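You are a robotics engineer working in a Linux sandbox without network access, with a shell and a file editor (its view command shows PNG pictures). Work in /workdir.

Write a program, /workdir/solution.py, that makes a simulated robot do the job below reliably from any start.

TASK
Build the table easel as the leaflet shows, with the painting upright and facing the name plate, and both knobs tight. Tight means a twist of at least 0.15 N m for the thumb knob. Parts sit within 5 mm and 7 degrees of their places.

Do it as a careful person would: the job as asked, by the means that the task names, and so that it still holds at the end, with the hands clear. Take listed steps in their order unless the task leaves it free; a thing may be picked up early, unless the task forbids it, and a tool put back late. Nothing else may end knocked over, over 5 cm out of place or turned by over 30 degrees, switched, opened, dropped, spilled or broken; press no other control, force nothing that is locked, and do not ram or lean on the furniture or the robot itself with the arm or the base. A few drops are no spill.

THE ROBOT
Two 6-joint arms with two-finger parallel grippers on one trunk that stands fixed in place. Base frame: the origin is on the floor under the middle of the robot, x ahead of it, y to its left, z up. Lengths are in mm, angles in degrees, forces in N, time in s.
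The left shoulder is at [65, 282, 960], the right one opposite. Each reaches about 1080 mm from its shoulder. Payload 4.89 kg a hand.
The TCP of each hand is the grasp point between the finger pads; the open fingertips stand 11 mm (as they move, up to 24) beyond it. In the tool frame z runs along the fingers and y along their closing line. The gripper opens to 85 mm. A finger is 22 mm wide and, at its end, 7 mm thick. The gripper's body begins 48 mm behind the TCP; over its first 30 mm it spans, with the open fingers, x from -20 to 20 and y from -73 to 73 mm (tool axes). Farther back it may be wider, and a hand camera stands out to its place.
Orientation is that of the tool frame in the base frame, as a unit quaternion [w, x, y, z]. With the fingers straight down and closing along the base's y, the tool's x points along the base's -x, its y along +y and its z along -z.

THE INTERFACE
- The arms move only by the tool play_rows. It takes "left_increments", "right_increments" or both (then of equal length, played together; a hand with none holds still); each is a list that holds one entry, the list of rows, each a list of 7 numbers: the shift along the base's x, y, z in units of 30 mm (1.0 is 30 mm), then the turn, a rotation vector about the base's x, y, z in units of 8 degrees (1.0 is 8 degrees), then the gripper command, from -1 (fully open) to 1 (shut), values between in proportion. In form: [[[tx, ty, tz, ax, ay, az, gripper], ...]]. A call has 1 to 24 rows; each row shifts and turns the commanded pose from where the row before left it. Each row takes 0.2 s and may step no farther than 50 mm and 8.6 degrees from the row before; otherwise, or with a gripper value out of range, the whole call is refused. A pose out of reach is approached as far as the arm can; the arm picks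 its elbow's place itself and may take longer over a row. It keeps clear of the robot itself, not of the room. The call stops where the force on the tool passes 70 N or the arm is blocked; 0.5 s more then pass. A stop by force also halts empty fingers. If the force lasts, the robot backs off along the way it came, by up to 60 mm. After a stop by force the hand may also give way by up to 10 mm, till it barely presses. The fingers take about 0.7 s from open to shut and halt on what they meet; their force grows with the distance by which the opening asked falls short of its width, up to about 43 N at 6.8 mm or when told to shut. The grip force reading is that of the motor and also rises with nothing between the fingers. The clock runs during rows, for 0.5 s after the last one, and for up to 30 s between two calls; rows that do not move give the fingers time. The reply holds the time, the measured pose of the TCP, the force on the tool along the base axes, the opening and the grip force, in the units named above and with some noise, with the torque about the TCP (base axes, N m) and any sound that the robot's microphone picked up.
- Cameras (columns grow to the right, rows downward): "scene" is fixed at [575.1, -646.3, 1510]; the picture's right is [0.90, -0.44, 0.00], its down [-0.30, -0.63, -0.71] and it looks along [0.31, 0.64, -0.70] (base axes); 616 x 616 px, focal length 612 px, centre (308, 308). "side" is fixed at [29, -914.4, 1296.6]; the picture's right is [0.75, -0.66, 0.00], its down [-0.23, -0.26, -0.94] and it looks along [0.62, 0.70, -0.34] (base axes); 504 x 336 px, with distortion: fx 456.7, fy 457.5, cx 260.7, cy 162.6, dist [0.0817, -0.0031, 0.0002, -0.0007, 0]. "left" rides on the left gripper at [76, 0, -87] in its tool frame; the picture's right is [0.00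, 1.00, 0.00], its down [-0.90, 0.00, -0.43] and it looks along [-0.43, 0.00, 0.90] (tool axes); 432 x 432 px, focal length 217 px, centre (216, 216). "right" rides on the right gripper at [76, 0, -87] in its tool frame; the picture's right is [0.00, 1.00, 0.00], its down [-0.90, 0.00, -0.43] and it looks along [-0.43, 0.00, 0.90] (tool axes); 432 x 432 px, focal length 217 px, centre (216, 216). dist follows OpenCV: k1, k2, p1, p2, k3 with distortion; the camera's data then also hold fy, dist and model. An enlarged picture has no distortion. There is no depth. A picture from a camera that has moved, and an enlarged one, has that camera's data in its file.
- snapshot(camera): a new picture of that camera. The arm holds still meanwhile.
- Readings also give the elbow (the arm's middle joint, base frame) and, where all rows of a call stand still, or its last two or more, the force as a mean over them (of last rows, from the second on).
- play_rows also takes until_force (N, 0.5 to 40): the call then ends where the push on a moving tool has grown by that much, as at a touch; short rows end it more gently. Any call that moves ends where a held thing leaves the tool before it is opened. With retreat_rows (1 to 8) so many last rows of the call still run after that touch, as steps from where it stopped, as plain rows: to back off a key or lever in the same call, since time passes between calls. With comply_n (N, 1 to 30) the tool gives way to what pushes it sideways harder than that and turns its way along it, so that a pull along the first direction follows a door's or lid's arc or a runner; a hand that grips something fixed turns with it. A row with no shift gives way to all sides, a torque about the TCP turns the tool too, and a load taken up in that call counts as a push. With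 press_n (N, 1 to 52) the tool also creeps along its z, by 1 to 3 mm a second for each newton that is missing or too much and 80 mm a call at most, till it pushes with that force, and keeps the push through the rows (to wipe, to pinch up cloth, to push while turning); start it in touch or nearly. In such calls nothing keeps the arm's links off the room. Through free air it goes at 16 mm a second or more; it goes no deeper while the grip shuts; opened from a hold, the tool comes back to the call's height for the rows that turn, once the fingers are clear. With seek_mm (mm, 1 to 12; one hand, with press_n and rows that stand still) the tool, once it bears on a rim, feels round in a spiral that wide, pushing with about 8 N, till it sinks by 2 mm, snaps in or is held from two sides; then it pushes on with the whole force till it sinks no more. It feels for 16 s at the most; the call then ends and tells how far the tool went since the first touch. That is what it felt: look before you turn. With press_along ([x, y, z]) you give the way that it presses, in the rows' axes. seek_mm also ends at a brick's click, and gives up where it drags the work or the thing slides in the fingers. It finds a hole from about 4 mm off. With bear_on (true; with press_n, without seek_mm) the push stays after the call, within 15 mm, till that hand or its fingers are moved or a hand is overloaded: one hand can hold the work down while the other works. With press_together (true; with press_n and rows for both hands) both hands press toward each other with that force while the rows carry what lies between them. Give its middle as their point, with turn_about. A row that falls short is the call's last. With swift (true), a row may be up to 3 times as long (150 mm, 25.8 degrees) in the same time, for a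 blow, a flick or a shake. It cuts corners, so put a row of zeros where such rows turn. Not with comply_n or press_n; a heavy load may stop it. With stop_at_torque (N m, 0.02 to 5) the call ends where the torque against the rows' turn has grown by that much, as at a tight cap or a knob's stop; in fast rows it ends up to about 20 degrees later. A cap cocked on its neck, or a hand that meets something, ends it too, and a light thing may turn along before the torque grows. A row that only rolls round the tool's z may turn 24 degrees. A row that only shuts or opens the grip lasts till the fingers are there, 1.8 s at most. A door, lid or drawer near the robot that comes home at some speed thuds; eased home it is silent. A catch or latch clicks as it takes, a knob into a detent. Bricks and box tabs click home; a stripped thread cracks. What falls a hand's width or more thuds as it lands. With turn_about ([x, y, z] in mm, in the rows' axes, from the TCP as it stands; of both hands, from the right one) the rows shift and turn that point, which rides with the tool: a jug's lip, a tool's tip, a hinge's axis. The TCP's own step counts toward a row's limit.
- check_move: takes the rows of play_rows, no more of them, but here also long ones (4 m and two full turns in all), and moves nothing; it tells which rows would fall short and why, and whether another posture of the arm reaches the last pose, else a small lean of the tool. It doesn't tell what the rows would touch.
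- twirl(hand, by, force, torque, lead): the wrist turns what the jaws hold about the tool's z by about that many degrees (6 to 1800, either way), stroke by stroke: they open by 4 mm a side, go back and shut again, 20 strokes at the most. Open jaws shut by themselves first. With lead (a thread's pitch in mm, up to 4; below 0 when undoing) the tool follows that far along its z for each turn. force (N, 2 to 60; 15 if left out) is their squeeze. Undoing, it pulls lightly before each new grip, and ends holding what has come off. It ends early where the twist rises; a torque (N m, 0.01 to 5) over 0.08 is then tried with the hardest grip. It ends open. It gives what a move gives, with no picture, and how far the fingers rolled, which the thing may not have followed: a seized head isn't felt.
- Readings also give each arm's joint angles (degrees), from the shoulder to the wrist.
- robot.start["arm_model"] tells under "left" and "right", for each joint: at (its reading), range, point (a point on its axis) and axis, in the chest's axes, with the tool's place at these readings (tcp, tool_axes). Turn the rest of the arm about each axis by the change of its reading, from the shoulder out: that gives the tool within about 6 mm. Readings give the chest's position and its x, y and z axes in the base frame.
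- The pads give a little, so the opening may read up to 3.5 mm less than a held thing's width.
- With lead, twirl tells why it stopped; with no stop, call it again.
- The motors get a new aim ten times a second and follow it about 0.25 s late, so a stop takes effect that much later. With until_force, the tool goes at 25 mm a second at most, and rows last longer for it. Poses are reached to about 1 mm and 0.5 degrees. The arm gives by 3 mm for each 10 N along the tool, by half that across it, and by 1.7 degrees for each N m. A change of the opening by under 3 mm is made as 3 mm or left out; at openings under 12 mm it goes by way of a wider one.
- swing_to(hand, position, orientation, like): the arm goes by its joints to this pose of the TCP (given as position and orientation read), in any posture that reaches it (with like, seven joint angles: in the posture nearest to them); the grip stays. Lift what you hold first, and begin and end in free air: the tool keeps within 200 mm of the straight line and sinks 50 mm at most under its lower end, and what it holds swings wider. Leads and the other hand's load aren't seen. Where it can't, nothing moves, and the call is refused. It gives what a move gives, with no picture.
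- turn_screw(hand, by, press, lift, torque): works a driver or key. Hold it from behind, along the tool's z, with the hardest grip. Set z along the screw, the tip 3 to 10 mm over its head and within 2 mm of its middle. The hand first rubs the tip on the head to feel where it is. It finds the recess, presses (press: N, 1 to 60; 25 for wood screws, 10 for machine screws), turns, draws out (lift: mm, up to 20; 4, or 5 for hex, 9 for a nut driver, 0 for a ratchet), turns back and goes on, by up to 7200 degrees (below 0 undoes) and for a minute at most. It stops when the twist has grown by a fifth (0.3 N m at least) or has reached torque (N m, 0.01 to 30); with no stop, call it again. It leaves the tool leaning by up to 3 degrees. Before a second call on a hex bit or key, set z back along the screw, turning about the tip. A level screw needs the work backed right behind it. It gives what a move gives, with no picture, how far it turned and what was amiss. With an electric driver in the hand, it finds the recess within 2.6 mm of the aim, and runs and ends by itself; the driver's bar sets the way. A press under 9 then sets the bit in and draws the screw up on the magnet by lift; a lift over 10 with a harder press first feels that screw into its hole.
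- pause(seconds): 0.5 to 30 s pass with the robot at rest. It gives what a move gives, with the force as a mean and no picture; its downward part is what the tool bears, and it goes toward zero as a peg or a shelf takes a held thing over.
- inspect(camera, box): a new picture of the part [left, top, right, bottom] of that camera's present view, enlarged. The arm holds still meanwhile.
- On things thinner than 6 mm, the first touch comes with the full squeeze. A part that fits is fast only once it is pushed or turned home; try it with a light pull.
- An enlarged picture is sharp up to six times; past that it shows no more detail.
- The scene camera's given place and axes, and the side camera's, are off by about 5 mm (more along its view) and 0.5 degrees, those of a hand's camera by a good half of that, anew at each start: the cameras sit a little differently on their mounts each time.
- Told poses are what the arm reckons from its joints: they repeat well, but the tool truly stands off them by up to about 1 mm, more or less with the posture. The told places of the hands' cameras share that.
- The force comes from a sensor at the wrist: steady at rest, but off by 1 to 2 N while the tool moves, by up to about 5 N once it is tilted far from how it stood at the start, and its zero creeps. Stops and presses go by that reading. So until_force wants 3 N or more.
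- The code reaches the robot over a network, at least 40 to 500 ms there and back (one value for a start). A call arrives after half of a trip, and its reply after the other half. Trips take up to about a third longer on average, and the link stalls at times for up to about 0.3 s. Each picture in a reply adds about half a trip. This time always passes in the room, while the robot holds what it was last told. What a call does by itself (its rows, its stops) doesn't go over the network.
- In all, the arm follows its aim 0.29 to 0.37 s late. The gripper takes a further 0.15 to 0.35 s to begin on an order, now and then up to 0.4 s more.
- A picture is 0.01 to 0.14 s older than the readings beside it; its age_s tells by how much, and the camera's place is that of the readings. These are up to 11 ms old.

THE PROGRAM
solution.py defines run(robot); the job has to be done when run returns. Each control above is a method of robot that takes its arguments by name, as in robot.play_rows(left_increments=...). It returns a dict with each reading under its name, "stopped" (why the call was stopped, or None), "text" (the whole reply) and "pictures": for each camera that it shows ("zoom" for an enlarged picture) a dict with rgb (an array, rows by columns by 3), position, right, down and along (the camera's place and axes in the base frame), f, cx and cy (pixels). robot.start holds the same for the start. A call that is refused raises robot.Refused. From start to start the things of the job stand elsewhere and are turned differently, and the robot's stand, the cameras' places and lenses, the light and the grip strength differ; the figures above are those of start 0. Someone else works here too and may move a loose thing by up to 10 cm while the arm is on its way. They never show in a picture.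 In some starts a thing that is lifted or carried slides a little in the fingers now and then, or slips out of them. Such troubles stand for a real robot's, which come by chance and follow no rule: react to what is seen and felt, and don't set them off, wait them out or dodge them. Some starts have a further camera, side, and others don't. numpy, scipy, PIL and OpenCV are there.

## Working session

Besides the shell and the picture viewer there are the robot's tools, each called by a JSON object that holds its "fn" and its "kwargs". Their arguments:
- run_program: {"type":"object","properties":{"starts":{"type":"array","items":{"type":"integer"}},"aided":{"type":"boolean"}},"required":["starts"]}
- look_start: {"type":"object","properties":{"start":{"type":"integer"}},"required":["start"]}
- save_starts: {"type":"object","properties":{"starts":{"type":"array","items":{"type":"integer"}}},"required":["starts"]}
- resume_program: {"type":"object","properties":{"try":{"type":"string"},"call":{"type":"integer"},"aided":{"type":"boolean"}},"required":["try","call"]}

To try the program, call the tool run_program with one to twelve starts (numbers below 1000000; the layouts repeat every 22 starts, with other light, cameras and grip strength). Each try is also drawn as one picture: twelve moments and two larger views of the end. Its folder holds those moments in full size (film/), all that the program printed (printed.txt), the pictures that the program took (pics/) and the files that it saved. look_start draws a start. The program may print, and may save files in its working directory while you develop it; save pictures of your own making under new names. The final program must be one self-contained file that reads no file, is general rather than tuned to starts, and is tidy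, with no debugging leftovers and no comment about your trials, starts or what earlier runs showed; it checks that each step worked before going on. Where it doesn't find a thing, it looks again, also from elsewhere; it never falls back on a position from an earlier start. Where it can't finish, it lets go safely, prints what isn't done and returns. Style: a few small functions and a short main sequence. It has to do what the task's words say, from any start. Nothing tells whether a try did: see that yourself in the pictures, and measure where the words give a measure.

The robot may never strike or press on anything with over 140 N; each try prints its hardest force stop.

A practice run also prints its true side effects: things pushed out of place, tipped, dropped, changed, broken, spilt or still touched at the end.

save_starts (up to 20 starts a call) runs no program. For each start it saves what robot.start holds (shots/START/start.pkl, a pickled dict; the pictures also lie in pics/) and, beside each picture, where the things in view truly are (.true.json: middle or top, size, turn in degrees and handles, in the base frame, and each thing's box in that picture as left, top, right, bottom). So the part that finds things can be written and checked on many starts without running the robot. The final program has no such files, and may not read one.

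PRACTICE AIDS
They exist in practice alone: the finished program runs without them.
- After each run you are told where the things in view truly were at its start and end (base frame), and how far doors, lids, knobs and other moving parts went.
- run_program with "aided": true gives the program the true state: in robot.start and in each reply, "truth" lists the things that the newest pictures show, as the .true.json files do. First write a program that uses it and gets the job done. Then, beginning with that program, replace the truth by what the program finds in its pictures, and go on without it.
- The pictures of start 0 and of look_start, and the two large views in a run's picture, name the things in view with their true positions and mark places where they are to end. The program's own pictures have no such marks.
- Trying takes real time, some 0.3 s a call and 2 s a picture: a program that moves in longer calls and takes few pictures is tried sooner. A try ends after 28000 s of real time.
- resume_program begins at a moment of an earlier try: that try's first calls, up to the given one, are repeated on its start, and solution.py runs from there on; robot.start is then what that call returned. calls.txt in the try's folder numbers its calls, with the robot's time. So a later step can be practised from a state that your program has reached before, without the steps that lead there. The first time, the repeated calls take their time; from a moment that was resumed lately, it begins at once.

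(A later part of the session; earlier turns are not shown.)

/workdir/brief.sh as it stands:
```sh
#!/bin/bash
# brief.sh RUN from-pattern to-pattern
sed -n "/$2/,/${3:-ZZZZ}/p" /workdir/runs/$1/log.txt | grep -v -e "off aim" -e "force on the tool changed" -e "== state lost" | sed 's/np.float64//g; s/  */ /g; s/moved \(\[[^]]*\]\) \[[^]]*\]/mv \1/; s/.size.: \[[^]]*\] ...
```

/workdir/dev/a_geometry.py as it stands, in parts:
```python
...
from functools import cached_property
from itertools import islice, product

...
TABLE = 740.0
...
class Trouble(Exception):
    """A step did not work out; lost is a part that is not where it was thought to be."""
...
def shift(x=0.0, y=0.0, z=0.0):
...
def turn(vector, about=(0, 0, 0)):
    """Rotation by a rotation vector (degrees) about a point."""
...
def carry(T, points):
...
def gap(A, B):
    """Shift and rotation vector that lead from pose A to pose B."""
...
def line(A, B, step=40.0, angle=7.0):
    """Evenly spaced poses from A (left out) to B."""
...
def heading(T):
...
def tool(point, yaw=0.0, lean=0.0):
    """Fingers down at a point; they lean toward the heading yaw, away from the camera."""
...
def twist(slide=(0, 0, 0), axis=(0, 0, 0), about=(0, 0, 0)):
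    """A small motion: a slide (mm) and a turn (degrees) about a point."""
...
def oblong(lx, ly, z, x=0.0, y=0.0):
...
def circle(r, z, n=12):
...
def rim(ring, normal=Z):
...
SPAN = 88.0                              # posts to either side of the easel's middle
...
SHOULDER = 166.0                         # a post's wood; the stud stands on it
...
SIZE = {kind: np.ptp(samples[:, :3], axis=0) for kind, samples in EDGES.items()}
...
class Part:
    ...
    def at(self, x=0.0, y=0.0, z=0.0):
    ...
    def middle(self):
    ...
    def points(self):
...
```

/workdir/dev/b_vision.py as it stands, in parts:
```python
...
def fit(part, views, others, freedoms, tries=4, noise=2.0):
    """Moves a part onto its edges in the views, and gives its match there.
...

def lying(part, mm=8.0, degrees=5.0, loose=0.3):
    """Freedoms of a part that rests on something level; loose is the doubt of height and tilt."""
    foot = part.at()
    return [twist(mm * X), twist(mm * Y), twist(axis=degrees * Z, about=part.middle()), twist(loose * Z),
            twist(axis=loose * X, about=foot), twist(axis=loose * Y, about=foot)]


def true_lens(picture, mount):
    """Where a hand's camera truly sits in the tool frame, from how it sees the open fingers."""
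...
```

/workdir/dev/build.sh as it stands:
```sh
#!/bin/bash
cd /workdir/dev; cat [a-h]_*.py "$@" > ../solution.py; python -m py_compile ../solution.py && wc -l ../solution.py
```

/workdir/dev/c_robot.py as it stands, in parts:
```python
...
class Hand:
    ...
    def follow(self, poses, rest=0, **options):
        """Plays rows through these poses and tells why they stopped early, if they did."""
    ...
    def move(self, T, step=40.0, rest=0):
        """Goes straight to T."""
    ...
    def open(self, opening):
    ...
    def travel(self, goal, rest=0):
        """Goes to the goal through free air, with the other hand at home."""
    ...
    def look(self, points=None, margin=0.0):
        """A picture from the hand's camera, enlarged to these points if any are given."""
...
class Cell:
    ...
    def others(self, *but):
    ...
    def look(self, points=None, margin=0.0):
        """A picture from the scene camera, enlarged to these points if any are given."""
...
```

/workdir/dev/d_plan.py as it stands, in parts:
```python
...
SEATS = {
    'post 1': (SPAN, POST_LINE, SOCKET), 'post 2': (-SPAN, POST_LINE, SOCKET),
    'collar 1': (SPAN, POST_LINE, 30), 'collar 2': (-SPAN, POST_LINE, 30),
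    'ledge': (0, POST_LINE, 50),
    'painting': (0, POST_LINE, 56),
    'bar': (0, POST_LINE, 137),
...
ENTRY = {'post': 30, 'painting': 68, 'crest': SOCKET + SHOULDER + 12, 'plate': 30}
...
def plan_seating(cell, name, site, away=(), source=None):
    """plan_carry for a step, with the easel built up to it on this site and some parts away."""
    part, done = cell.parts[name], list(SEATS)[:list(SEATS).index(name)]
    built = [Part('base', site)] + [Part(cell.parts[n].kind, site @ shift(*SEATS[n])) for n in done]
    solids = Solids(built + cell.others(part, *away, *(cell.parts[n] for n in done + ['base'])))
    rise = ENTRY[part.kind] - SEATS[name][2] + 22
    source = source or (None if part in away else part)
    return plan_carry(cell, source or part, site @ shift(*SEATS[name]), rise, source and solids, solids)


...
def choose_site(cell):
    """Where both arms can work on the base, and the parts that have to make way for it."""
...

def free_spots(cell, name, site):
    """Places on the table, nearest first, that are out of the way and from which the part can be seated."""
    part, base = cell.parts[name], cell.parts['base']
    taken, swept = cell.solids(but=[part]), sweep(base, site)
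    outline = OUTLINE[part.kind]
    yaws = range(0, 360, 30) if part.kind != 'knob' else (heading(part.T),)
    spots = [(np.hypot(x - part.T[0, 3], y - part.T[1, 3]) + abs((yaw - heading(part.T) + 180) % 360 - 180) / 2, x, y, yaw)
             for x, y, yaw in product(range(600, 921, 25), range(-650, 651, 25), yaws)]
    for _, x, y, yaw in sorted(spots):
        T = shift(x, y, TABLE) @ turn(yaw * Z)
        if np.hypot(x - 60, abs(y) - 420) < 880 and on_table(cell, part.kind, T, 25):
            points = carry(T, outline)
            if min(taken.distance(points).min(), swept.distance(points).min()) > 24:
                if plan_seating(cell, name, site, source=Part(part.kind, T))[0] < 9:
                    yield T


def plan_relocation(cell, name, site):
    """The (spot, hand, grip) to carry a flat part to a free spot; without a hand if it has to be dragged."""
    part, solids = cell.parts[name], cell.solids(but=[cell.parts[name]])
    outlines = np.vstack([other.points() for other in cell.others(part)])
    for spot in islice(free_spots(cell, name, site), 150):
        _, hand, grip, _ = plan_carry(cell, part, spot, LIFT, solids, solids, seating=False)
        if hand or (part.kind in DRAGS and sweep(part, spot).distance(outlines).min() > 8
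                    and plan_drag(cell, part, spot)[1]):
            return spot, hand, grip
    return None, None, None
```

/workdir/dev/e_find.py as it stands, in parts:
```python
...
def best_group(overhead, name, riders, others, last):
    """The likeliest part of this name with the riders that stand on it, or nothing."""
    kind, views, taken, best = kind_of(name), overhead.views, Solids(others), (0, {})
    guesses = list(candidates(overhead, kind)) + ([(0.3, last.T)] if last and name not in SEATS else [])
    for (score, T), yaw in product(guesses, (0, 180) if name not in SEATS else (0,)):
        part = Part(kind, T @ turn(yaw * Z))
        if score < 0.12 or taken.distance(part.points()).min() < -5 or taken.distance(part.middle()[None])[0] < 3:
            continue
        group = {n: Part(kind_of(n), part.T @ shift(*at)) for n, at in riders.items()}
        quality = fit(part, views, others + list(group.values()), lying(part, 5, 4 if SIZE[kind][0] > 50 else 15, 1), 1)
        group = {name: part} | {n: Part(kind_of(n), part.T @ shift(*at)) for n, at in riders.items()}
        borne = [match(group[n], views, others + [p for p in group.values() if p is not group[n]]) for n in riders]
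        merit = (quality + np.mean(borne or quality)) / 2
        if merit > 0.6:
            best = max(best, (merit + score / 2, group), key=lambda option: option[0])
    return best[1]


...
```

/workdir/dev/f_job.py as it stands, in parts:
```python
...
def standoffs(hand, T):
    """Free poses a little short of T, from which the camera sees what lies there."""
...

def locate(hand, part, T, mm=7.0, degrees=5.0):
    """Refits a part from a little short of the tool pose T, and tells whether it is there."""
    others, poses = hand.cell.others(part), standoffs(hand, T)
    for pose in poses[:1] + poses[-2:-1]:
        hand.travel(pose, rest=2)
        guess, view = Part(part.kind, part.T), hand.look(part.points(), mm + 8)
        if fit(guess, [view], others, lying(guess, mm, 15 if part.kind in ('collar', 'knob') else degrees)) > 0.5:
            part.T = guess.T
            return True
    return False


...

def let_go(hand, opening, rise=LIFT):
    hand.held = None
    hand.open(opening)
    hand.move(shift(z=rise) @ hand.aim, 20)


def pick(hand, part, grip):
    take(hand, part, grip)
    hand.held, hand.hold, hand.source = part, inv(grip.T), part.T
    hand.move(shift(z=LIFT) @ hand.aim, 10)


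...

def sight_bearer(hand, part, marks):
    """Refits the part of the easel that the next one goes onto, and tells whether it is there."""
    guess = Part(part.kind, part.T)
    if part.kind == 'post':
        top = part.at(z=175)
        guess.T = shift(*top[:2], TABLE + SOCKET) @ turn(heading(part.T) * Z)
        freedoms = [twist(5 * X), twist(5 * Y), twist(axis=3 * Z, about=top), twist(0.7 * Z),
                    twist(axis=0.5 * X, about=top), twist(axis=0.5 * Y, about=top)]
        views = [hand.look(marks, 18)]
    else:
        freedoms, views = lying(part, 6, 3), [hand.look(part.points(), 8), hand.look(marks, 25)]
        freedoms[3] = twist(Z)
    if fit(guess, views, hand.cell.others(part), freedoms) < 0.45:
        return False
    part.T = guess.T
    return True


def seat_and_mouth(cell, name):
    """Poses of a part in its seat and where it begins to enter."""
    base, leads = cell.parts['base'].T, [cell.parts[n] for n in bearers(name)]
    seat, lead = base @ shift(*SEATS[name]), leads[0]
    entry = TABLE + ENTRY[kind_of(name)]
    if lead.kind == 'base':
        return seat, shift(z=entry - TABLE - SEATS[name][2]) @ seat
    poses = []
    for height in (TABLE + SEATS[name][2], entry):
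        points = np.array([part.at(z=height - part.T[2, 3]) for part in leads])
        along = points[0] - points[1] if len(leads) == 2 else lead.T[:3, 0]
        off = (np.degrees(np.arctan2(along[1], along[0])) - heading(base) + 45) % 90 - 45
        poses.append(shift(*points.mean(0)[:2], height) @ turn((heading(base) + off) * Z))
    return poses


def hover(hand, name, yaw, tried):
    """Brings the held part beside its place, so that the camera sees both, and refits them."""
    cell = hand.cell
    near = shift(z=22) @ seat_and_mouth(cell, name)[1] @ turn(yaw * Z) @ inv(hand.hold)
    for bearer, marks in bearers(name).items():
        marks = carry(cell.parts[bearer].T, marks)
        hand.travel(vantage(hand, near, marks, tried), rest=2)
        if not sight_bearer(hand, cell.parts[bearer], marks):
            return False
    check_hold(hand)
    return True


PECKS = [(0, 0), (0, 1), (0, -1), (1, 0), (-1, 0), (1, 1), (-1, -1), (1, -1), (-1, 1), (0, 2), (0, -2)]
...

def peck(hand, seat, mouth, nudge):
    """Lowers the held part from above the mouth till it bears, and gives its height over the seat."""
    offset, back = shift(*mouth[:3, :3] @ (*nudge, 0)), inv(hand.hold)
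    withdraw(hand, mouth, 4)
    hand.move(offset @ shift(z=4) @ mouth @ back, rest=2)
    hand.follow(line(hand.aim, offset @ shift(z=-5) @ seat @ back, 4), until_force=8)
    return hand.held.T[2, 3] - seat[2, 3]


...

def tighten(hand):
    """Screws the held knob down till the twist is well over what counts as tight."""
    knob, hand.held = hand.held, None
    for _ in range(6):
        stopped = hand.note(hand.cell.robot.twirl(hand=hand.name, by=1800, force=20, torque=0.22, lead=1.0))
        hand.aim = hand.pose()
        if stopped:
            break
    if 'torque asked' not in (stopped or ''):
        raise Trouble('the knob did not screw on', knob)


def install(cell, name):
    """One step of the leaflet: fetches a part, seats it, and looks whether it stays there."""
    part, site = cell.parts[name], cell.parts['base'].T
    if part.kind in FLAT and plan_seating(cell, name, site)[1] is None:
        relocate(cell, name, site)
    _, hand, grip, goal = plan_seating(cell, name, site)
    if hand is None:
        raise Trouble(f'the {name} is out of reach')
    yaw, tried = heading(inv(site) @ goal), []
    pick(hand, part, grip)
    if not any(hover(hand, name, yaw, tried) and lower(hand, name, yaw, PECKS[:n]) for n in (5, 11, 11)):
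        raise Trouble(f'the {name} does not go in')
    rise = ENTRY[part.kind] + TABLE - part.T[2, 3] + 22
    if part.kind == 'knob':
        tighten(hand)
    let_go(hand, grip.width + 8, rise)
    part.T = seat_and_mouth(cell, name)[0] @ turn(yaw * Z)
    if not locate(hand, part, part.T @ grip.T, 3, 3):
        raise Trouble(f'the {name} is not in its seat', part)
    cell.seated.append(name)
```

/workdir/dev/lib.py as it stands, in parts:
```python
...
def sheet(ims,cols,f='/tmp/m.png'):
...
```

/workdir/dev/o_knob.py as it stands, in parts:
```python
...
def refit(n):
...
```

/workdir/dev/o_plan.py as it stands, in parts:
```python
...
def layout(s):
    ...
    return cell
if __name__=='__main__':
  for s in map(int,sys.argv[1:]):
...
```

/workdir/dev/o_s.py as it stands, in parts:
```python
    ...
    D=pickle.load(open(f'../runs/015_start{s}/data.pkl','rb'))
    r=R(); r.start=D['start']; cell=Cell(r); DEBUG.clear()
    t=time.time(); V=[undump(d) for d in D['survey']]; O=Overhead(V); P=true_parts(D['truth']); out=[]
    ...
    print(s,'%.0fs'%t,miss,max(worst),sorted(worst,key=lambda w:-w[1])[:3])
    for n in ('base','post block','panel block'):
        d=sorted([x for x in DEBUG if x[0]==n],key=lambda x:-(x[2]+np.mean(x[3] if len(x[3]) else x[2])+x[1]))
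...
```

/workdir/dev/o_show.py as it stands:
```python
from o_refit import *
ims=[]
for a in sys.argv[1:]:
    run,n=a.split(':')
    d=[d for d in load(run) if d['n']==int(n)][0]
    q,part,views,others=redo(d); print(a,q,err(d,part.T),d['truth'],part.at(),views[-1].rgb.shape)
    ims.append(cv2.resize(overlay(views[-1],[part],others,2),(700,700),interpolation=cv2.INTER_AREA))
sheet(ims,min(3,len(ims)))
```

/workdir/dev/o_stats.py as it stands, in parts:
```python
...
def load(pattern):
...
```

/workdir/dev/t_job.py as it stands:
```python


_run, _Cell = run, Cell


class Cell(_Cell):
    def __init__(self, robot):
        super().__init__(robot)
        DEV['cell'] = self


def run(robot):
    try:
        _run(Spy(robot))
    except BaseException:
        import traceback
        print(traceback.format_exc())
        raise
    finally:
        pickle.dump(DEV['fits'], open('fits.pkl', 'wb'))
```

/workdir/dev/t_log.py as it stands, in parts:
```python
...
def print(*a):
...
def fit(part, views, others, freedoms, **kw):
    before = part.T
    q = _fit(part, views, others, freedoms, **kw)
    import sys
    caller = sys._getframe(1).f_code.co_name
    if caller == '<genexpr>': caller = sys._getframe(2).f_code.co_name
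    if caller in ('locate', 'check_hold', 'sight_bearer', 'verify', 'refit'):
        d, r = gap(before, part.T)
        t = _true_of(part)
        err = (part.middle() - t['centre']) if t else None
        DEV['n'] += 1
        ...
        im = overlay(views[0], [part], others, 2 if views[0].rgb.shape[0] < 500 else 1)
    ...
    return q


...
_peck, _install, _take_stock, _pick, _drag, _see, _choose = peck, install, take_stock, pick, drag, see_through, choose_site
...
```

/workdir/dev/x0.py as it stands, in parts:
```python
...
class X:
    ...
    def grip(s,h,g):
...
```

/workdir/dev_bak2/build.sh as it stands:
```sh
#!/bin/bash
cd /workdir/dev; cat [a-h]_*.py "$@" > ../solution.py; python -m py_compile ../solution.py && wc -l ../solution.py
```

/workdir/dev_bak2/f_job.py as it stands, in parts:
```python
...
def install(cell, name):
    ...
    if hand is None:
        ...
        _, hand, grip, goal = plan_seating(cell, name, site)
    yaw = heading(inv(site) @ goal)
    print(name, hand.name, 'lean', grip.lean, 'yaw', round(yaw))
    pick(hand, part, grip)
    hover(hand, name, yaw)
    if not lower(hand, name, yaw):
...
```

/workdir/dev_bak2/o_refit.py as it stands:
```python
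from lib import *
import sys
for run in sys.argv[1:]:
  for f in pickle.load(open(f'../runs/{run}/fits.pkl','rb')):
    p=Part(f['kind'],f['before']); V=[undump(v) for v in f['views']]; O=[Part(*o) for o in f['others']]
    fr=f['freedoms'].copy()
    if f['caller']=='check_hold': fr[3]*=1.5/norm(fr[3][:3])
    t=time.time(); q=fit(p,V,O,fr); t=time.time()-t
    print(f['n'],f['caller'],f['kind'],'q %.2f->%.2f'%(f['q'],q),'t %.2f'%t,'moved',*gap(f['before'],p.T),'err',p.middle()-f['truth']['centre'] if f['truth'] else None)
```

```bash
cd /workdir; ./brief.sh 016_start67 stock | head -30; ./brief.sh 016_start69 "state rail" | head -40
```

```text
 stock [((3.6), 'post 1'), ((3.5), 'post 2'), ((2.5), 'crest'), ((1.6), 'painting')] 16 table [ 575. -505. 1000. 697.5]
 pick ledge left lean 0 at [695.71 137.2 740.07] 92
 fit#2 [17] t=59 locate ledge q=0.89 mv [ 0.4 -0.73 -0.25] err [ 0.02 -0.56 -0.18] yaw 92.0/-88.0 z[740.0, 758.0]
 fit#3 [23] t=70 check_hold ledge q=0.92 mv [ 0.08 0.85 -0.77] err [-0.12 -0.17 -0.66] yaw 90.0/-90.0 z[770.0, 789.0]
 pick rail left lean 0 at [631.68 127.37 739.87] 93
 fit#4 [29] t=79 locate rail q=0.74 mv [ 0.1 -0.73 -0.06] err [-0.16 -0.38 -0.19] yaw 92.3/92.0 z[740.0, 752.0]
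 fit#5 [35] t=89 check_hold rail q=0.79 mv [-0.05 0.56 -0.42] err [ 0.34 -0.53 -1.33] yaw 89.9/90.0 z[770.0, 783.0]
 drag base [863.32 183.8 740.31] 180 -> [720. 140.] 135
 fit#6 [41] t=100 locate base q=0.68 mv [-2.75 -0.08 -0.23] err [-3.52 0.68 0.08] yaw -179.9/180.0 z[740.0, 770.0]
Trying again: the fingers missed the base.
 stock [((3.8), 'post 2'), ((3.5), 'post 1'), ((2.8), 'rail'), ((2.6), 'crest')] 16 table [ 575. -505. 1000. 697.5]
 drag base [862.77 180.2 740.23] 178 -> [720. 140.] 133
 fit#8 [68] t=178 locate base q=0.64 mv [-3.3 -0.25 -0.19] err [-3.68 -0.04 0.04] yaw 178.1/178.0 z[740.0, 770.0]
Trying again: the fingers missed the base.
 stock [((3.5), 'post 2'), ((3.5), 'post 1'), ((2.4), 'crest'), ((1.8), 'painting')] 16 table [ 575. -505. 1000. 697.5]
 drag base [862.82 180.1 740.26] 178 -> [720. 140.] 133
 fit#10 [95] t=255 locate base q=0.65 mv [-2.96 0.08 -0.18] err [-4.29 0.19 0.08] yaw 178.1/178.0 z[740.0, 770.0]
Trying again: the fingers missed the base.
 stock [((3.7), 'post 2'), ((3.5), 'post 1'), ((2.4), 'crest'), ((1.6), 'base')] 16 table [ 575. -505. 1000. 697.5]
 drag base [862.81 178.66 740.49] 177 -> [720. 140.] 132
 fit#12 [121] t=325 locate base q=0.63 mv [-3.05 -0.1 -0.15] err [-4.41 0.57 0.35] yaw 177.5/177.0 z[740.0, 770.0]
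Trying again: the fingers missed the base.
 stock [((3.8), 'post 2'), ((3.5), 'post 1'), ((2.5), 'crest'), ((1.7), 'painting')] 16 table [ 575. -505. 1000. 697.5]
 drag base [862.79 177.46 740.32] 177 -> [720. 140.] 132
 fit#14 [147] t=392 locate base q=0.66 mv [-2.56 0.08 -0.18] err [-3.93 0.57 0.14] yaw 177.0/177.0 z[740.0, 770.0]
Trying again: the fingers missed the base.
 stock [((3.9), 'post 1'), ((3.5), 'post 2'), ((2.8), 'rail'), ((2.4), 'crest')] 16 table [ 575. -505. 1000. 697.5]
Not done: post 1, post 2, collar 1, collar 2, ledge, painting, bar, rail, knob 1, knob 2, crest, plate (the same step went wrong five times).
== state rail call 198 t 369.8
 pick knob right lean 0 at [ 682.16 -400.37 740.54] 1
 fit#41 [200] t=374 locate knob q=0.98 mv [-0.07 0.76 0.08] err [-0.91 -0.62 0.62] yaw -3.7/11.0 z[740.0, 760.0]
 fit#42 [206] t=387 sight_bearer post q=0.64 mv [0.54 0.27 0.05] err [-1.15 -2.5 0.05] yaw 102.6/-78.0 z[746.0, 932.0]
 fit#43 [207] t=387 check_hold knob q=0.60 mv [-0.14 -0.18 1.31] err [-0.1 -2.49 1.33] yaw 102.5/118.0 z[953.0, 974.0]
  pecks 8.7 6.7
 twirl 1130.0 7 None 465.4 [725.7, -45.9, 954.8]
 twirl 900.0 6 None 530.0 [727.0, -44.9, 953.3]
 [217] stop: the twist at the wrist rose to the torque asked for F [0.4, 0.2, 0.4] M [-0.07, 0.03, -0.01] op 39.7
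 twirl 131.0 3 the twist at the wrist rose to the torque asked for 556.7 [727.4, -45.6, 953.4]
 fit#44 [222] t=568 locate knob q=0.97 mv [4.03 1.09 0.08] err [ 0.73 -1.4 0.08] yaw 124.5/80.0 z[924.0, 944.0]
== state knob 1 call 222 t 567.5
 pick knob right lean 0 at [ 968.46 -284.43 740.08] 1
 fit#45 [224] t=572 locate knob q=0.79 mv [0.33 0.48 0.14] err [-0.21 0.06 0.22] yaw -8.0/154.0 z[740.0, 760.0]
 fit#46 [231] t=586 sight_bearer post q=0.69 mv [-1.65 0.25 0.04] err [-2.17 -1.54 0.04] yaw 103.5/-77.0 z[746.0, 932.0]
 fit#47 [232] t=586 check_hold knob q=0.94 mv [ 0.01 -0.02 -0.83] err [ 0.63 -1.98 1.1 ] yaw 102.3/-93.0 z[952.0, 972.0]
  pecks 9.9 7.4
 twirl 1120.0 7 None 663.6 [687.7, 126.4, 957.6]
 twirl 900.0 6 None 728.1 [687.9, 126.8, 956.1]
 [242] stop: the twist at the wrist rose to the torque asked for F [0.4, -0.1, 0.0] M [-0.02, 0.05, -0.01] op 40.0
 twirl 126.0 3 the twist at the wrist rose to the torque asked for 754.3 [688.1, 127.1, 957.2]
 fit#48 [247] t=765 locate knob q=0.25 mv [0.85 0.49 0. ] err [-3.35 -2.06 0. ] yaw 101.9/-127.0 z[924.0, 944.0]
 fit#49 [249] t=767 locate knob q=0.30 mv [1.24 0.9 0.01] err [-2.96 -1.65 0.01] yaw 97.9/-127.0 z[924.0, 944.0]
Trying again: the knob 2 is not in its seat.
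 stock [((1.2), 'knob 1'), ((1.2), 'bar'), ((1.1), 'plate'), ((0.9), 'crest')] 15 table [ 552.5 -562.5 1047.18 697.5 ]
Not done: knob 2, crest, plate (not found: knob 2).
```

```bash
cd /workdir/dev; python o_show.py 016_start67:6 016_start67:12; python - <<'E'
from lib import *
for s in (67,69,66,10):
    st=pickle.load(open(sorted(glob.glob(f'../runs/016_start{s}/state_*.pkl'))[0],'rb'))
    for h in st['hands']:
        new=true_lens(h['picture'],h['mount'])
        print(s,[g.round(2) for g in gap(h['mount'],h['lens'])],[g.round(2) for g in gap(h['mount'],new)] if new is not None else None)
E
```

```text
016_start67:6 0.8134508679828905 [-2.76  0.7  -0.17] {'name': 'easel base', 'centre': [864.0, 183.0, 755.0], 'size': [230.0, 110.0, 30.0], 'yaw': 180.0, 'tilt': 0, 'foot_top_z': [740.0, 770.0]} [861.28 183.76 739.83] (432, 432, 3)
016_start67:12 0.6586829629752485 [-3.62  0.65  0.05] {'name': 'easel base', 'centre': [864.0, 178.0, 755.0], 'size': [230.0, 110.0, 30.0], 'yaw': 177.0, 'tilt': 0, 'foot_top_z': [740.0, 770.0]} [860.49 178.69 740.05] (432, 432, 3)
67 [array([ 1.  , -0.55,  0.38]), array([-0.04,  0.27,  0.  ])] [array([ 1.08, -0.56,  0.42]), array([-0.06,  0.21,  0.  ])]
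67 [array([-3.01, -2.09,  5.25]), array([-0.44, -0.01, -0.17])] [array([-3.02, -2.1 ,  5.24]), array([-0.44, -0.  , -0.17])]
69 [array([-3.7 ,  1.72,  4.31]), array([0.04, 0.09, 0.08])] [array([-3.72,  1.73,  4.3 ]), array([0.05, 0.11, 0.08])]
69 [array([ 3.17,  1.02, -1.02]), array([0.23, 0.21, 0.29])] [array([ 3.14,  1.02, -1.05]), array([0.24, 0.24, 0.29])]
66 [array([-2.97, -4.49,  0.9 ]), array([ 0.01,  0.33, -0.09])] [array([-2.97, -4.49,  0.9 ]), array([-0.  ,  0.33, -0.1 ])]
66 [array([ 0.67, -0.01,  0.63]), array([ 0.21,  0.19, -0.11])] [array([ 0.68, -0.01,  0.64]), array([ 0.21,  0.18, -0.11])]
10 [array([ 2.12,  0.09, -6.01]), array([0.07, 0.29, 0.05])] [array([ 2.15,  0.06, -6.01]), array([0.06, 0.28, 0.04])]
10 [array([ 2.29,  0.56, -5.19]), array([-0.07, -0.07, -0.11])] [array([ 2.27,  0.56, -5.19]), array([-0.08, -0.06, -0.11])]
```

View /tmp/m.png

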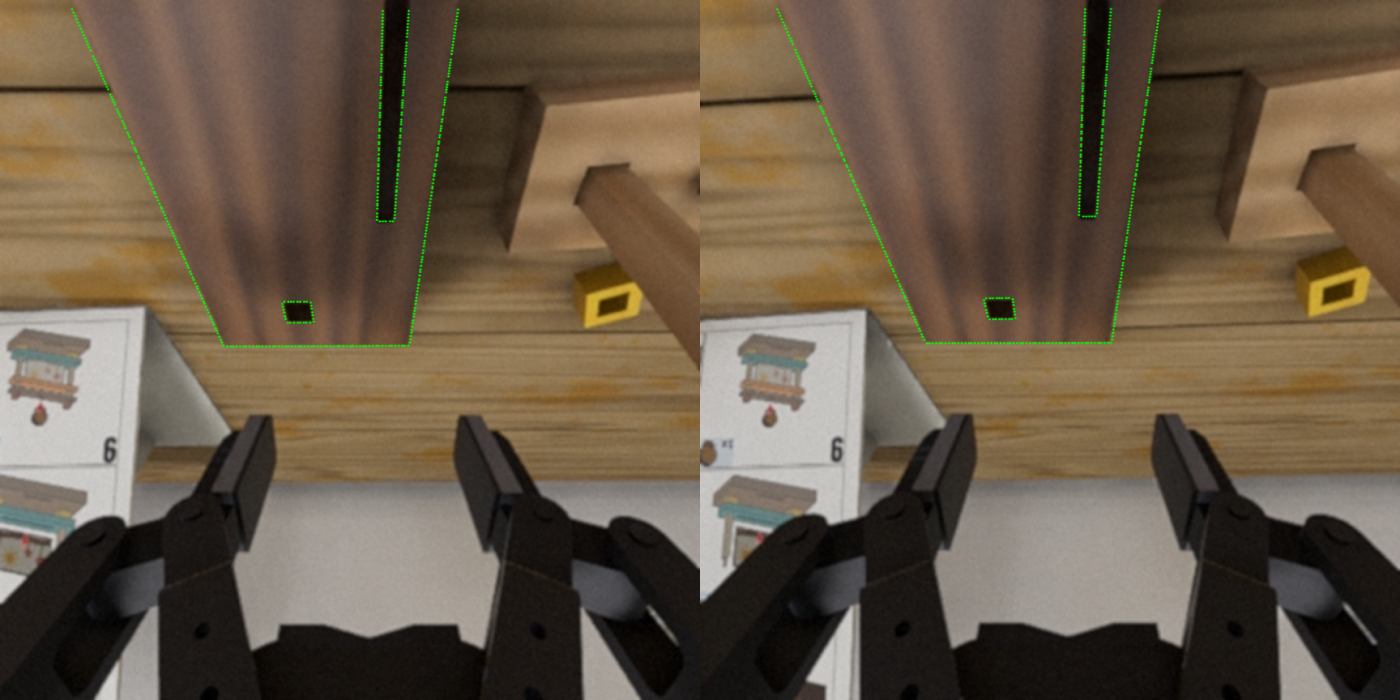

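```bash
cd /workdir; cp -r dev dev_bak3; cd dev; python - <<'E'
s=open('f_job.py').read()
def rep(a,b):
    global s
    assert s.count(a)==1,(s.count(a),a)
    s=s.replace(a,b)
def between(a,b,new):
    global s
    i,j=s.index(a),s.index(b)
    s=s[:i]+new+s[j:]

between('def locate(','def let_go(','''def refit(cell, part, guess, views, freedoms):
    """Fits a guess at a part to the views, and adopts it if they show it."""
    found = fit(guess, views, cell.others(part), freedoms) > 0.48
    if found:
        part.T = guess.T
    return found


def locate(hand, part, T, mm=7.0, degrees=5.0):
    """Refits a part from a little short of the tool pose T, and tells whether it is there."""
    poses, freedoms = standoffs(hand, T), lying(part, mm, 15 if part.kind in ('collar', 'knob') else degrees)
    for pose in poses[:1] + poses[-2:-1]:
        hand.travel(pose, rest=2)
        if refit(hand.cell, part, Part(part.kind, part.T), [hand.look(part.points(), mm + 8)], freedoms):
            return True
    return False


def check_hold(hand):
    """Refits the held part, which may have slid or swung between the pads."""
    part, view = hand.held, hand.look(hand.held.points(), 12)
    y, pads = view.tool[:3, 1], carry(view.tool, (0, 0, 12))
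    x, swing = np.cross(y, Z), 3 if part.kind in ('collar', 'crest') else 8
    part.T = view.tool @ hand.hold
    guess = Part(part.kind, part.T)
    fit(guess, [view], hand.cell.others(part), [twist(2 * x), twist(12 * Z), twist(axis=swing * y, about=pads)], 8)
    turns = 0.4 * x, 1.5 * y, (3 if part.kind == 'knob' else 0.4) * Z
    refit(hand.cell, part, guess, [view], [twist(1.5 * e) for e in (x, y, Z)] + [twist(axis=a, about=pads) for a in turns])
    hand.hold = inv(view.tool) @ part.T


# ---------------------------------------------------------------- handling

def take(hand, part, grip):
    """Shuts the fingers on a part after a close look at it."""
    hand.asked = hand.opening = grip.open
    if not locate(hand, part, part.T @ grip.T):
        raise Trouble(f'the {part.kind} is not where it was', part)
    hand.move(shift(z=24) @ part.T @ grip.T, rest=2)
    pads = carry(part.T @ grip.T, [(0, 0, 15)])
    refit(hand.cell, part, Part(part.kind, part.T), [hand.look(pads, 60)], lying(part, 3, 0.5))
    goal = part.T @ grip.T
    hand.move(shift(z=20) @ goal, rest=1)
    hand.follow(line(hand.aim, goal, 5), rest=1, until_force=8)
    short = hand.pose()[2, 3] - goal[2, 3]
    if short < 2.5:
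        hand.open(0)
    if short >= 2.5 or abs(hand.opening - grip.width + 1) > 3.5:
        grip.cost += 2
        let_go(hand, grip.open)
        raise Trouble(f'the fingers missed the {part.kind}', part)


''')

between('def sight_bearer(','def seat_and_mouth(','''def sight_bearer(hand, name, marks):
    """Refits a part of the easel that the next one goes onto, and tells whether it is there."""
    cell, part = hand.cell, hand.cell.parts[name]
    anchor = part.at(z=SHOULDER if part.kind == 'post' else 0)
    if part.kind == 'post' and 'rail' in cell.seated:
        if not sight_bearer(hand, 'rail', marks):
            return False
        anchor = min((cell.parts['rail'].at(x) for x in (SPAN, -SPAN)), key=lambda hole: norm(hole - anchor))
    height = TABLE + SEATS.get(name, (0, 0, 0))[2]
    guess = Part(part.kind, shift(*anchor[:2], height) @ turn(heading(part.T) * Z))
    if part.kind != 'post':
        views = [hand.look(part.points(), 8), hand.look(marks, 25)]
        return refit(cell, part, guess, views, lying(guess, 6, 3, 0.3, 1.0))
    freedoms = [twist(1.2 * X), twist(1.2 * Y), twist(0.3 * Z)]
    if 'rail' not in cell.seated:
        freedoms = [twist(5 * X), twist(5 * Y), twist(0.7 * Z)]
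        freedoms += [twist(axis=a, about=guess.at(z=175)) for a in (1.5 * X, 1.5 * Y, 3 * Z)]
    return refit(cell, part, guess, [hand.look(marks, 18)], freedoms)


''')
rep("""        if not sight_bearer(hand, cell.parts[bearer], marks):""","""        if not sight_bearer(hand, bearer, marks):""")

between('PECKS = ','def tighten(','''PECKS = np.array([(0, 0), (0, 1), (0, -1), (1, 0), (-1, 0), (1, 1), (-1, -1), (1, -1), (-1, 1), (0, 2), (0, -2)])


def rise_to(hand, height):
    """Lifts the held part straight up till its lowest point is at this height."""
    hand.move(shift(z=max(0, height - hand.held.points()[:, 2].min())) @ hand.aim, 10)


def peck(hand, above, seat):
    """Lowers the held part from the one pose toward the other till it bears, and gives its height."""
    rise_to(hand, above[2, 3])
    hand.move(above @ inv(hand.hold), rest=2)
    hand.follow(line(hand.aim, shift(z=-5) @ seat @ inv(hand.hold), 4), until_force=8)
    return hand.held.T[2, 3]


def shortfall(hand, seat):
    """How far the highest corner of the held part's underside is seen to be over its seat."""
    check_hold(hand)
    return carry(hand.held.T, oblong(*SIZE[hand.held.kind][:2], 0))[:, 2].max() - seat[2, 3]


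def lower(hand, seat, mouth, pecks):
    """Lowers the held part into its seat; tries round about while it stands on a rim."""
    depth = mouth[2, 3] - seat[2, 3]
    for x, y in pecks * (0.9 if depth < 11 else 1.5):
        nudge = shift(*mouth[:3, :3] @ (x, y, 0))
        peck(hand, nudge @ shift(z=4) @ mouth, nudge @ seat)
        if (short := shortfall(hand, seat)) < depth - min(26 if depth > 30 else 7, depth / 2):
            break
    else:
        return False
    for _ in range(3):
        if short > 3:
            level = shift(*hand.held.T[:2, 3], hand.held.T[2, 3] + 1) @ turn(heading(hand.held.T) * Z)
            hand.move(level @ inv(hand.hold), rest=1)
            hand.follow(line(hand.aim, shift(z=-5) @ nudge @ seat @ inv(hand.hold), 4), until_force=10)
            short = shortfall(hand, seat)
    return True


def catch_thread(hand, seat, mouth, pecks):
    """Sets the held knob on its stud. It has caught if it sinks 2 mm below the tip, which is 8 over the rail."""
    inward = hand.cell.parts['rail'].at() - seat[:3, 3]
    beside = shift(*35 * inward[:2] / norm(inward[:2]))
    rail = peck(hand, beside @ shift(z=6) @ mouth, beside @ seat)
    for x, y in pecks * 1.3:
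        nudge = shift(*mouth[:3, :3] @ (x, y, 0))
        if 4 < peck(hand, nudge @ shift(z=rail - seat[2, 3] + 3) @ mouth, nudge @ seat) - rail < 7:
            return True
    hand.move(turn(45 * Z, hand.held.at()) @ hand.aim)
    return False


def insert(hand, name, yaw):
    """Brings the held part into its seat; looks again from elsewhere if it does not go in."""
    tried, way = [], catch_thread if hand.held.kind == 'knob' else lower
    for count in (5, 11, 11):
        if hover(hand, name, yaw, tried):
            seat, mouth = (T @ turn(yaw * Z) for T in seat_and_mouth(hand.cell, name))
            hand.travel(shift(z=16) @ mouth @ inv(hand.hold))
            if way(hand, seat, mouth, PECKS[:count]):
                return
            rise_to(hand, mouth[2, 3] + 16)
    raise Trouble(f'the {name} does not go in')


''')
between("    yaw, tried = heading(inv(site) @ goal), []","    rise = ENTRY[part.kind]","""    yaw = heading(inv(site) @ goal)
    pick(hand, part, grip)
    insert(hand, name, yaw)
""")
rep("part.T @ grip.T, 3, 3):","part.T @ grip.T, 6, 3):")
open('f_job.py','w').write(s)

s=open('b_vision.py').read()
rep('''def lying(part, mm=8.0, degrees=5.0, loose=0.3):
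    """Freedoms of a part that rests on something level; loose is the doubt of height and tilt."""
    foot = part.at()
    return [twist(mm * X), twist(mm * Y), twist(axis=degrees * Z, about=part.middle()), twist(loose * Z),
            twist(axis=loose * X, about=foot), twist(axis=loose * Y, about=foot)]''','''def lying(part, mm=8.0, degrees=5.0, tilt=0.3, height=0.3):
    """Freedoms of a part that rests on something level: the doubts of place, turn, tilt and height."""
    foot = part.at()
    return [twist(mm * X), twist(mm * Y), twist(axis=degrees * Z, about=part.middle()), twist(height * Z),
            twist(axis=tilt * X, about=foot), twist(axis=tilt * Y, about=foot)]''')
open('b_vision.py','w').write(s)
s=open('e_find.py').read()
rep("4 if SIZE[kind][0] > 50 else 15, 1), 1)","4 if SIZE[kind][0] > 50 else 15, 1, 1), 1)")
open('e_find.py','w').write(s)

s=open('d_plan.py').read()
rep("def free_spots(cell, name, site):","def free_spots(cell, name, site, limit):")
rep("source=Part(part.kind, T))[0] < 9:","source=Part(part.kind, T))[0] < limit:")
rep("    for spot in islice(free_spots(cell, name, site), 150):","    for spot in chain(*(islice(free_spots(cell, name, site, limit), 150) for limit in (9, np.inf))):")
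open('d_plan.py','w').write(s)
s=open('a_geometry.py').read()
rep("from itertools import islice, product","from itertools import chain, islice, product")
open('a_geometry.py','w').write(s)

s=open('t_log.py').read()
between("def peck(hand, seat, mouth, nudge):","def pick(hand, part, grip):",'''def peck(hand, above, seat):
    h = _peck(hand, above, seat)
    print('   peck above seat %.1f' % (h - seat[2, 3]))
    return h


_shortfall = shortfall


def shortfall(hand, seat):
    h = _shortfall(hand, seat)
    print('   shortfall %.1f' % h)
    return h


''')
rep("""    if caller in ('locate', 'check_hold', 'sight_bearer', 'verify', 'refit'):""","""    if caller == 'refit':
        caller = sys._getframe(2).f_code.co_name""")
open('t_log.py','w').write(s)
s=open('o_s.py').read()
s=s.replace("; DEBUG.clear()","")
s=s[:s.index("    for n in ('base','post block'")]
open('o_s.py','w').write(s)
E
(python o_s.py > /tmp/os.txt 2>&1 &) ; timeout 550 python o_plan.py 14 3 18 0 5; cat /tmp/os.txt
```

```text
14 15s site [780.   0.] -76 from [803.   2.] -91 []
     pos:l15/2 pos:l0/0 col:r35/5 col:r35/5 [ledge STUCK 78s] led:NoneNone/inf pai:r0/1 bar:l0/1 rai:r0/1 kno:r0/1 kno:r0/6 cre:l0/1 pla:r22/2
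3 13s site [700.  40.] -77 from [811.  48.] -77 []
     pos:l0/0 pos:l0/0 col:l35/5 col:l35/5 [ledge DRAG [1006.   -2.]/100 -> [850.  50.]/90 0s] led:l0/2 pai:r0/1 bar:l0/0 rai:r0/1 kno:r0/5 kno:r0/0 cre:l0/1 pla:r22/2
18 12s site [780. -20.] -48 from [808.  30.] -3 []
     pos:l15/2 pos:l0/0 col:r42/9 col:r35/6 led:r0/2 pai:r0/1 [bar DRAG [1058.  183.]/81 -> [900. 175.]/90 0s] bar:l0/1 rai:r0/1 kno:r0/1 kno:r0/0 cre:l0/1 pla:r22/2
0 9s site [720. 100.] 127 from [882. 116.] 172 ['ledge']
     [ledge carry [695. 127.]/-77 -> [775. 350.]/-90 1s] pos:l0/0 pos:l0/0 col:l35/5 [collar 2 carry [1027.  270.]/158 -> [900. 175.]/150 0s] col:l35/5 led:l0/2 pai:r0/1 bar:l0/0 rai:r0/0 [knob 1 carry [937. -51.]/-64 -> [ 875. -100.]/-64 0s] kno:r0/1 kno:l0/0 cre:l0/0 pla:l40/6
5 13s site [760.   0.] -62 from [883.  46.] -62 ['ledge']
     [ledge carry [712. 118.]/-79 -> [700. 250.]/-90 0s] pos:l15/2 pos:l15/2 col:r35/5 col:l35/5 led:l0/3 pai:r0/1 bar:l0/0 rai:l0/0 [knob 1 carry [ 958. -214.]/-26 -> [ 900. -350.]/-26 0s] kno:r0/0 kno:r0/1 cre:l15/2 pla:r22/2
```

```bash
cd /workdir/dev; cat > o_map.py <<'E'
from o_plan import *
def draw(cell,extra=()):
    im=np.full((700,1500,3),255,'u1')
    px=lambda p:np.c_[750-p[:,1],1250-p[:,0]].astype(np.int32)
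    cv2.rectangle(im,*map(tuple,px(cell.table).tolist()),(200,200,200),1)
    for y in (420,-420):
        for r in (830,900): cv2.circle(im,tuple(px(np.array([[60,y]]))[0].tolist()),r,(180,220,255),1)
    for n,p in list(cell.parts.items())+list(extra):
        cv2.polylines(im,[px(carry(p.T,oblong(*SIZE[p.kind][:2],0)))],True,(0,0,0) if n in cell.parts else (255,0,0),1)
        cv2.putText(im,n,tuple(px(p.at()[None])[0].tolist()),0,0.4,(0,100,0),1)
    return im
if __name__=='__main__':
    ims=[]
    for s in map(int,sys.argv[1:]):
        cell=layout(s); site,away=choose_site(cell); ims.append(draw(cell,[('site',Part('base',site))]))
        print({n:(p.at()[:2].round(),round(heading(p.T))) for n,p in cell.parts.items()})
    sheet(ims,1)
E
python o_map.py 14; cat /tmp/os.txt
```

```text
{'base': (array([803.,   2.]), -91), 'post 1': (array([903., 307.]), -98), 'collar 1': (array([ 655., -142.]), -136), 'post 2': (array([888., 199.]), -98), 'collar 2': (array([687.,  33.]), 180), 'ledge': (array([976., -22.]), 97), 'painting': (array([ 863., -300.]), -76), 'bar': (array([744., 367.]), 98), 'rail': (array([ 701., -382.]), -77), 'crest': (array([896., 253.]), -98), 'plate': (array([ 795., -318.]), -76), 'knob 1': (array([ 904., -473.]), 145), 'knob 2': (array([ 967., -356.]), 1), 'panel block': (array([ 829., -309.]), -76), 'post block': (array([896., 253.]), -98), 'leaflet': (array([1141., -185.]), -3)}
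```

View /tmp/m.png

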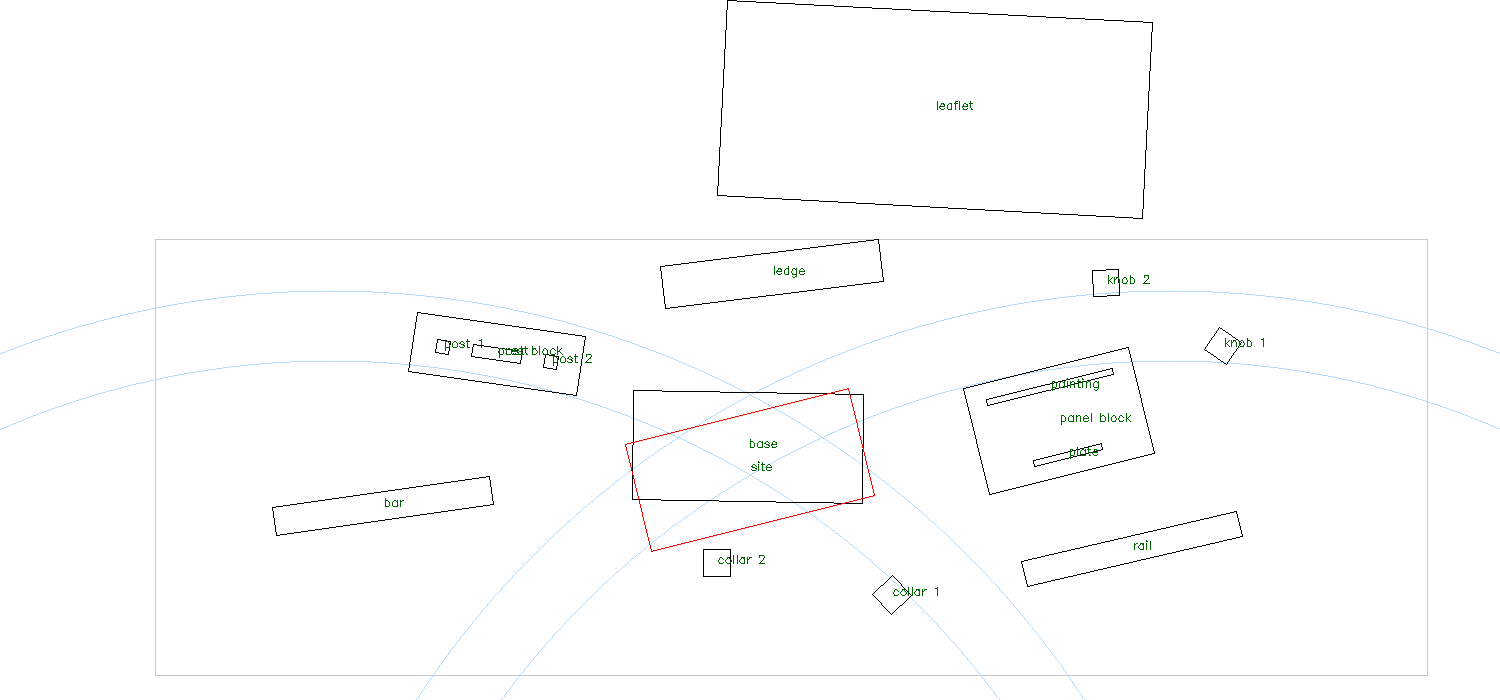

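```bash
cd /workdir/dev; sed -i 's/product(range(600, 921, 25), range(-650, 651, 25), yaws)/product(range(600, 976, 25), range(-650, 651, 25), yaws)/; s/abs(y) - 420) < 880 and on_table/abs(y) - 420) < 940 and on_table/' d_plan.py; timeout 550 python o_plan.py 14; cat /tmp/os.txt
```

```text
14 15s site [780.   0.] -76 from [803.   2.] -91 []
     pos:l15/2 pos:l0/0 col:r35/5 col:r35/5 [ledge DRAG [976. -22.]/97 -> [925. -75.]/90 0s] led:r-15/7 pai:r0/1 bar:l0/1 rai:r0/1 kno:r0/1 kno:r0/6 cre:l0/1 pla:r22/2
44 16s [] (np.float64(1.6), np.float64(3.8), 'knob 2') [(np.float64(0.4), np.float64(13.1), 'knob 1'), (np.float64(1.6), np.float64(3.8), 'knob 2'), (np.float64(1.4), np.float64(1.6), 'collar 2')]
23 15s [] (np.float64(1.7), np.float64(5.9), 'collar 2') [(np.float64(0.4), np.float64(8.5), 'knob 1'), (np.float64(1.7), np.float64(5.9), 'collar 2'), (np.float64(1.1), np.float64(2.2), 'knob 2')]
46 15s [] (np.float64(1.3), np.float64(0.0), 'rail') [(np.float64(0.8), np.float64(2.1), 'knob 2'), (np.float64(0.3), np.float64(0.8), 'collar 2'), (np.float64(0.5), np.float64(0.6), 'collar 1')]
25 14s [] (np.float64(1.2), np.float64(0.6), 'post 1') [(np.float64(0.3), np.float64(11.5), 'knob 2'), (np.float64(0.7), np.float64(3.9), 'knob 1'), (np.float64(1.1), np.float64(0.6), 'bar')]
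48 14s [] (np.float64(1.3), np.float64(9.3), 'knob 2') [(np.float64(0.3), np.float64(10.2), 'collar 1'), (np.float64(1.3), np.float64(9.3), 'knob 2'), (np.float64(0.9), np.float64(5.8), 'knob 1')]
30 15s [] (np.float64(1.3), np.float64(0.5), 'post 1') [(np.float64(1.1), np.float64(13.4), 'knob 1'), (np.float64(0.3), np.float64(1.3), 'knob 2'), (np.float64(1.2), np.float64(0.5), 'post block')]
34 14s [] (np.float64(1.6), np.float64(0.6), 'plate') [(np.float64(0.6), np.float64(12.5), 'knob 2'), (np.float64(0.8), np.float64(9.3), 'knob 1'), (np.float64(1.0), np.float64(0.6), 'panel block')]
35 14s [] (np.float64(1.5), np.float64(0.4), 'bar') [(np.float64(0.7), np.float64(6.8), 'knob 2'), (np.float64(0.6), np.float64(1.7), 'collar 2'), (np.float64(0.1), np.float64(1.1), 'collar 1')]
14 15s [] (np.float64(2.7), np.float64(0.3), 'plate') [(np.float64(1.8), np.float64(4.6), 'knob 2'), (np.float64(1.4), np.float64(1.2), 'collar 1'), (np.float64(0.3), np.float64(0.7), 'bar')]
16 15s [] (np.float64(1.8), np.float64(0.4), 'post 2') [(np.float64(0.6), np.float64(14.4), 'knob 1'), (np.float64(1.3), np.float64(4.0), 'collar 2'), (np.float64(0.4), np.float64(1.7), 'knob 2')]
18 15s [] (np.float64(2.4), np.float64(0.3), 'base') [(np.float64(1.2), np.float64(8.4), 'knob 1'), (np.float64(1.5), np.float64(2.5), 'knob 2'), (np.float64(1.6), np.float64(0.8), 'post block')]
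19 16s [] (np.float64(1.5), np.float64(0.5), 'post block') [(np.float64(0.9), np.float64(8.8), 'knob 1'), (np.float64(0.4), np.float64(7.4), 'knob 2'), (np.float64(0.8), np.float64(1.1), 'collar 1')]
```

```bash
cd /workdir/dev; ./build.sh t_truth.py t_log.py t_job.py
```

```text
1531 ../solution.py
```

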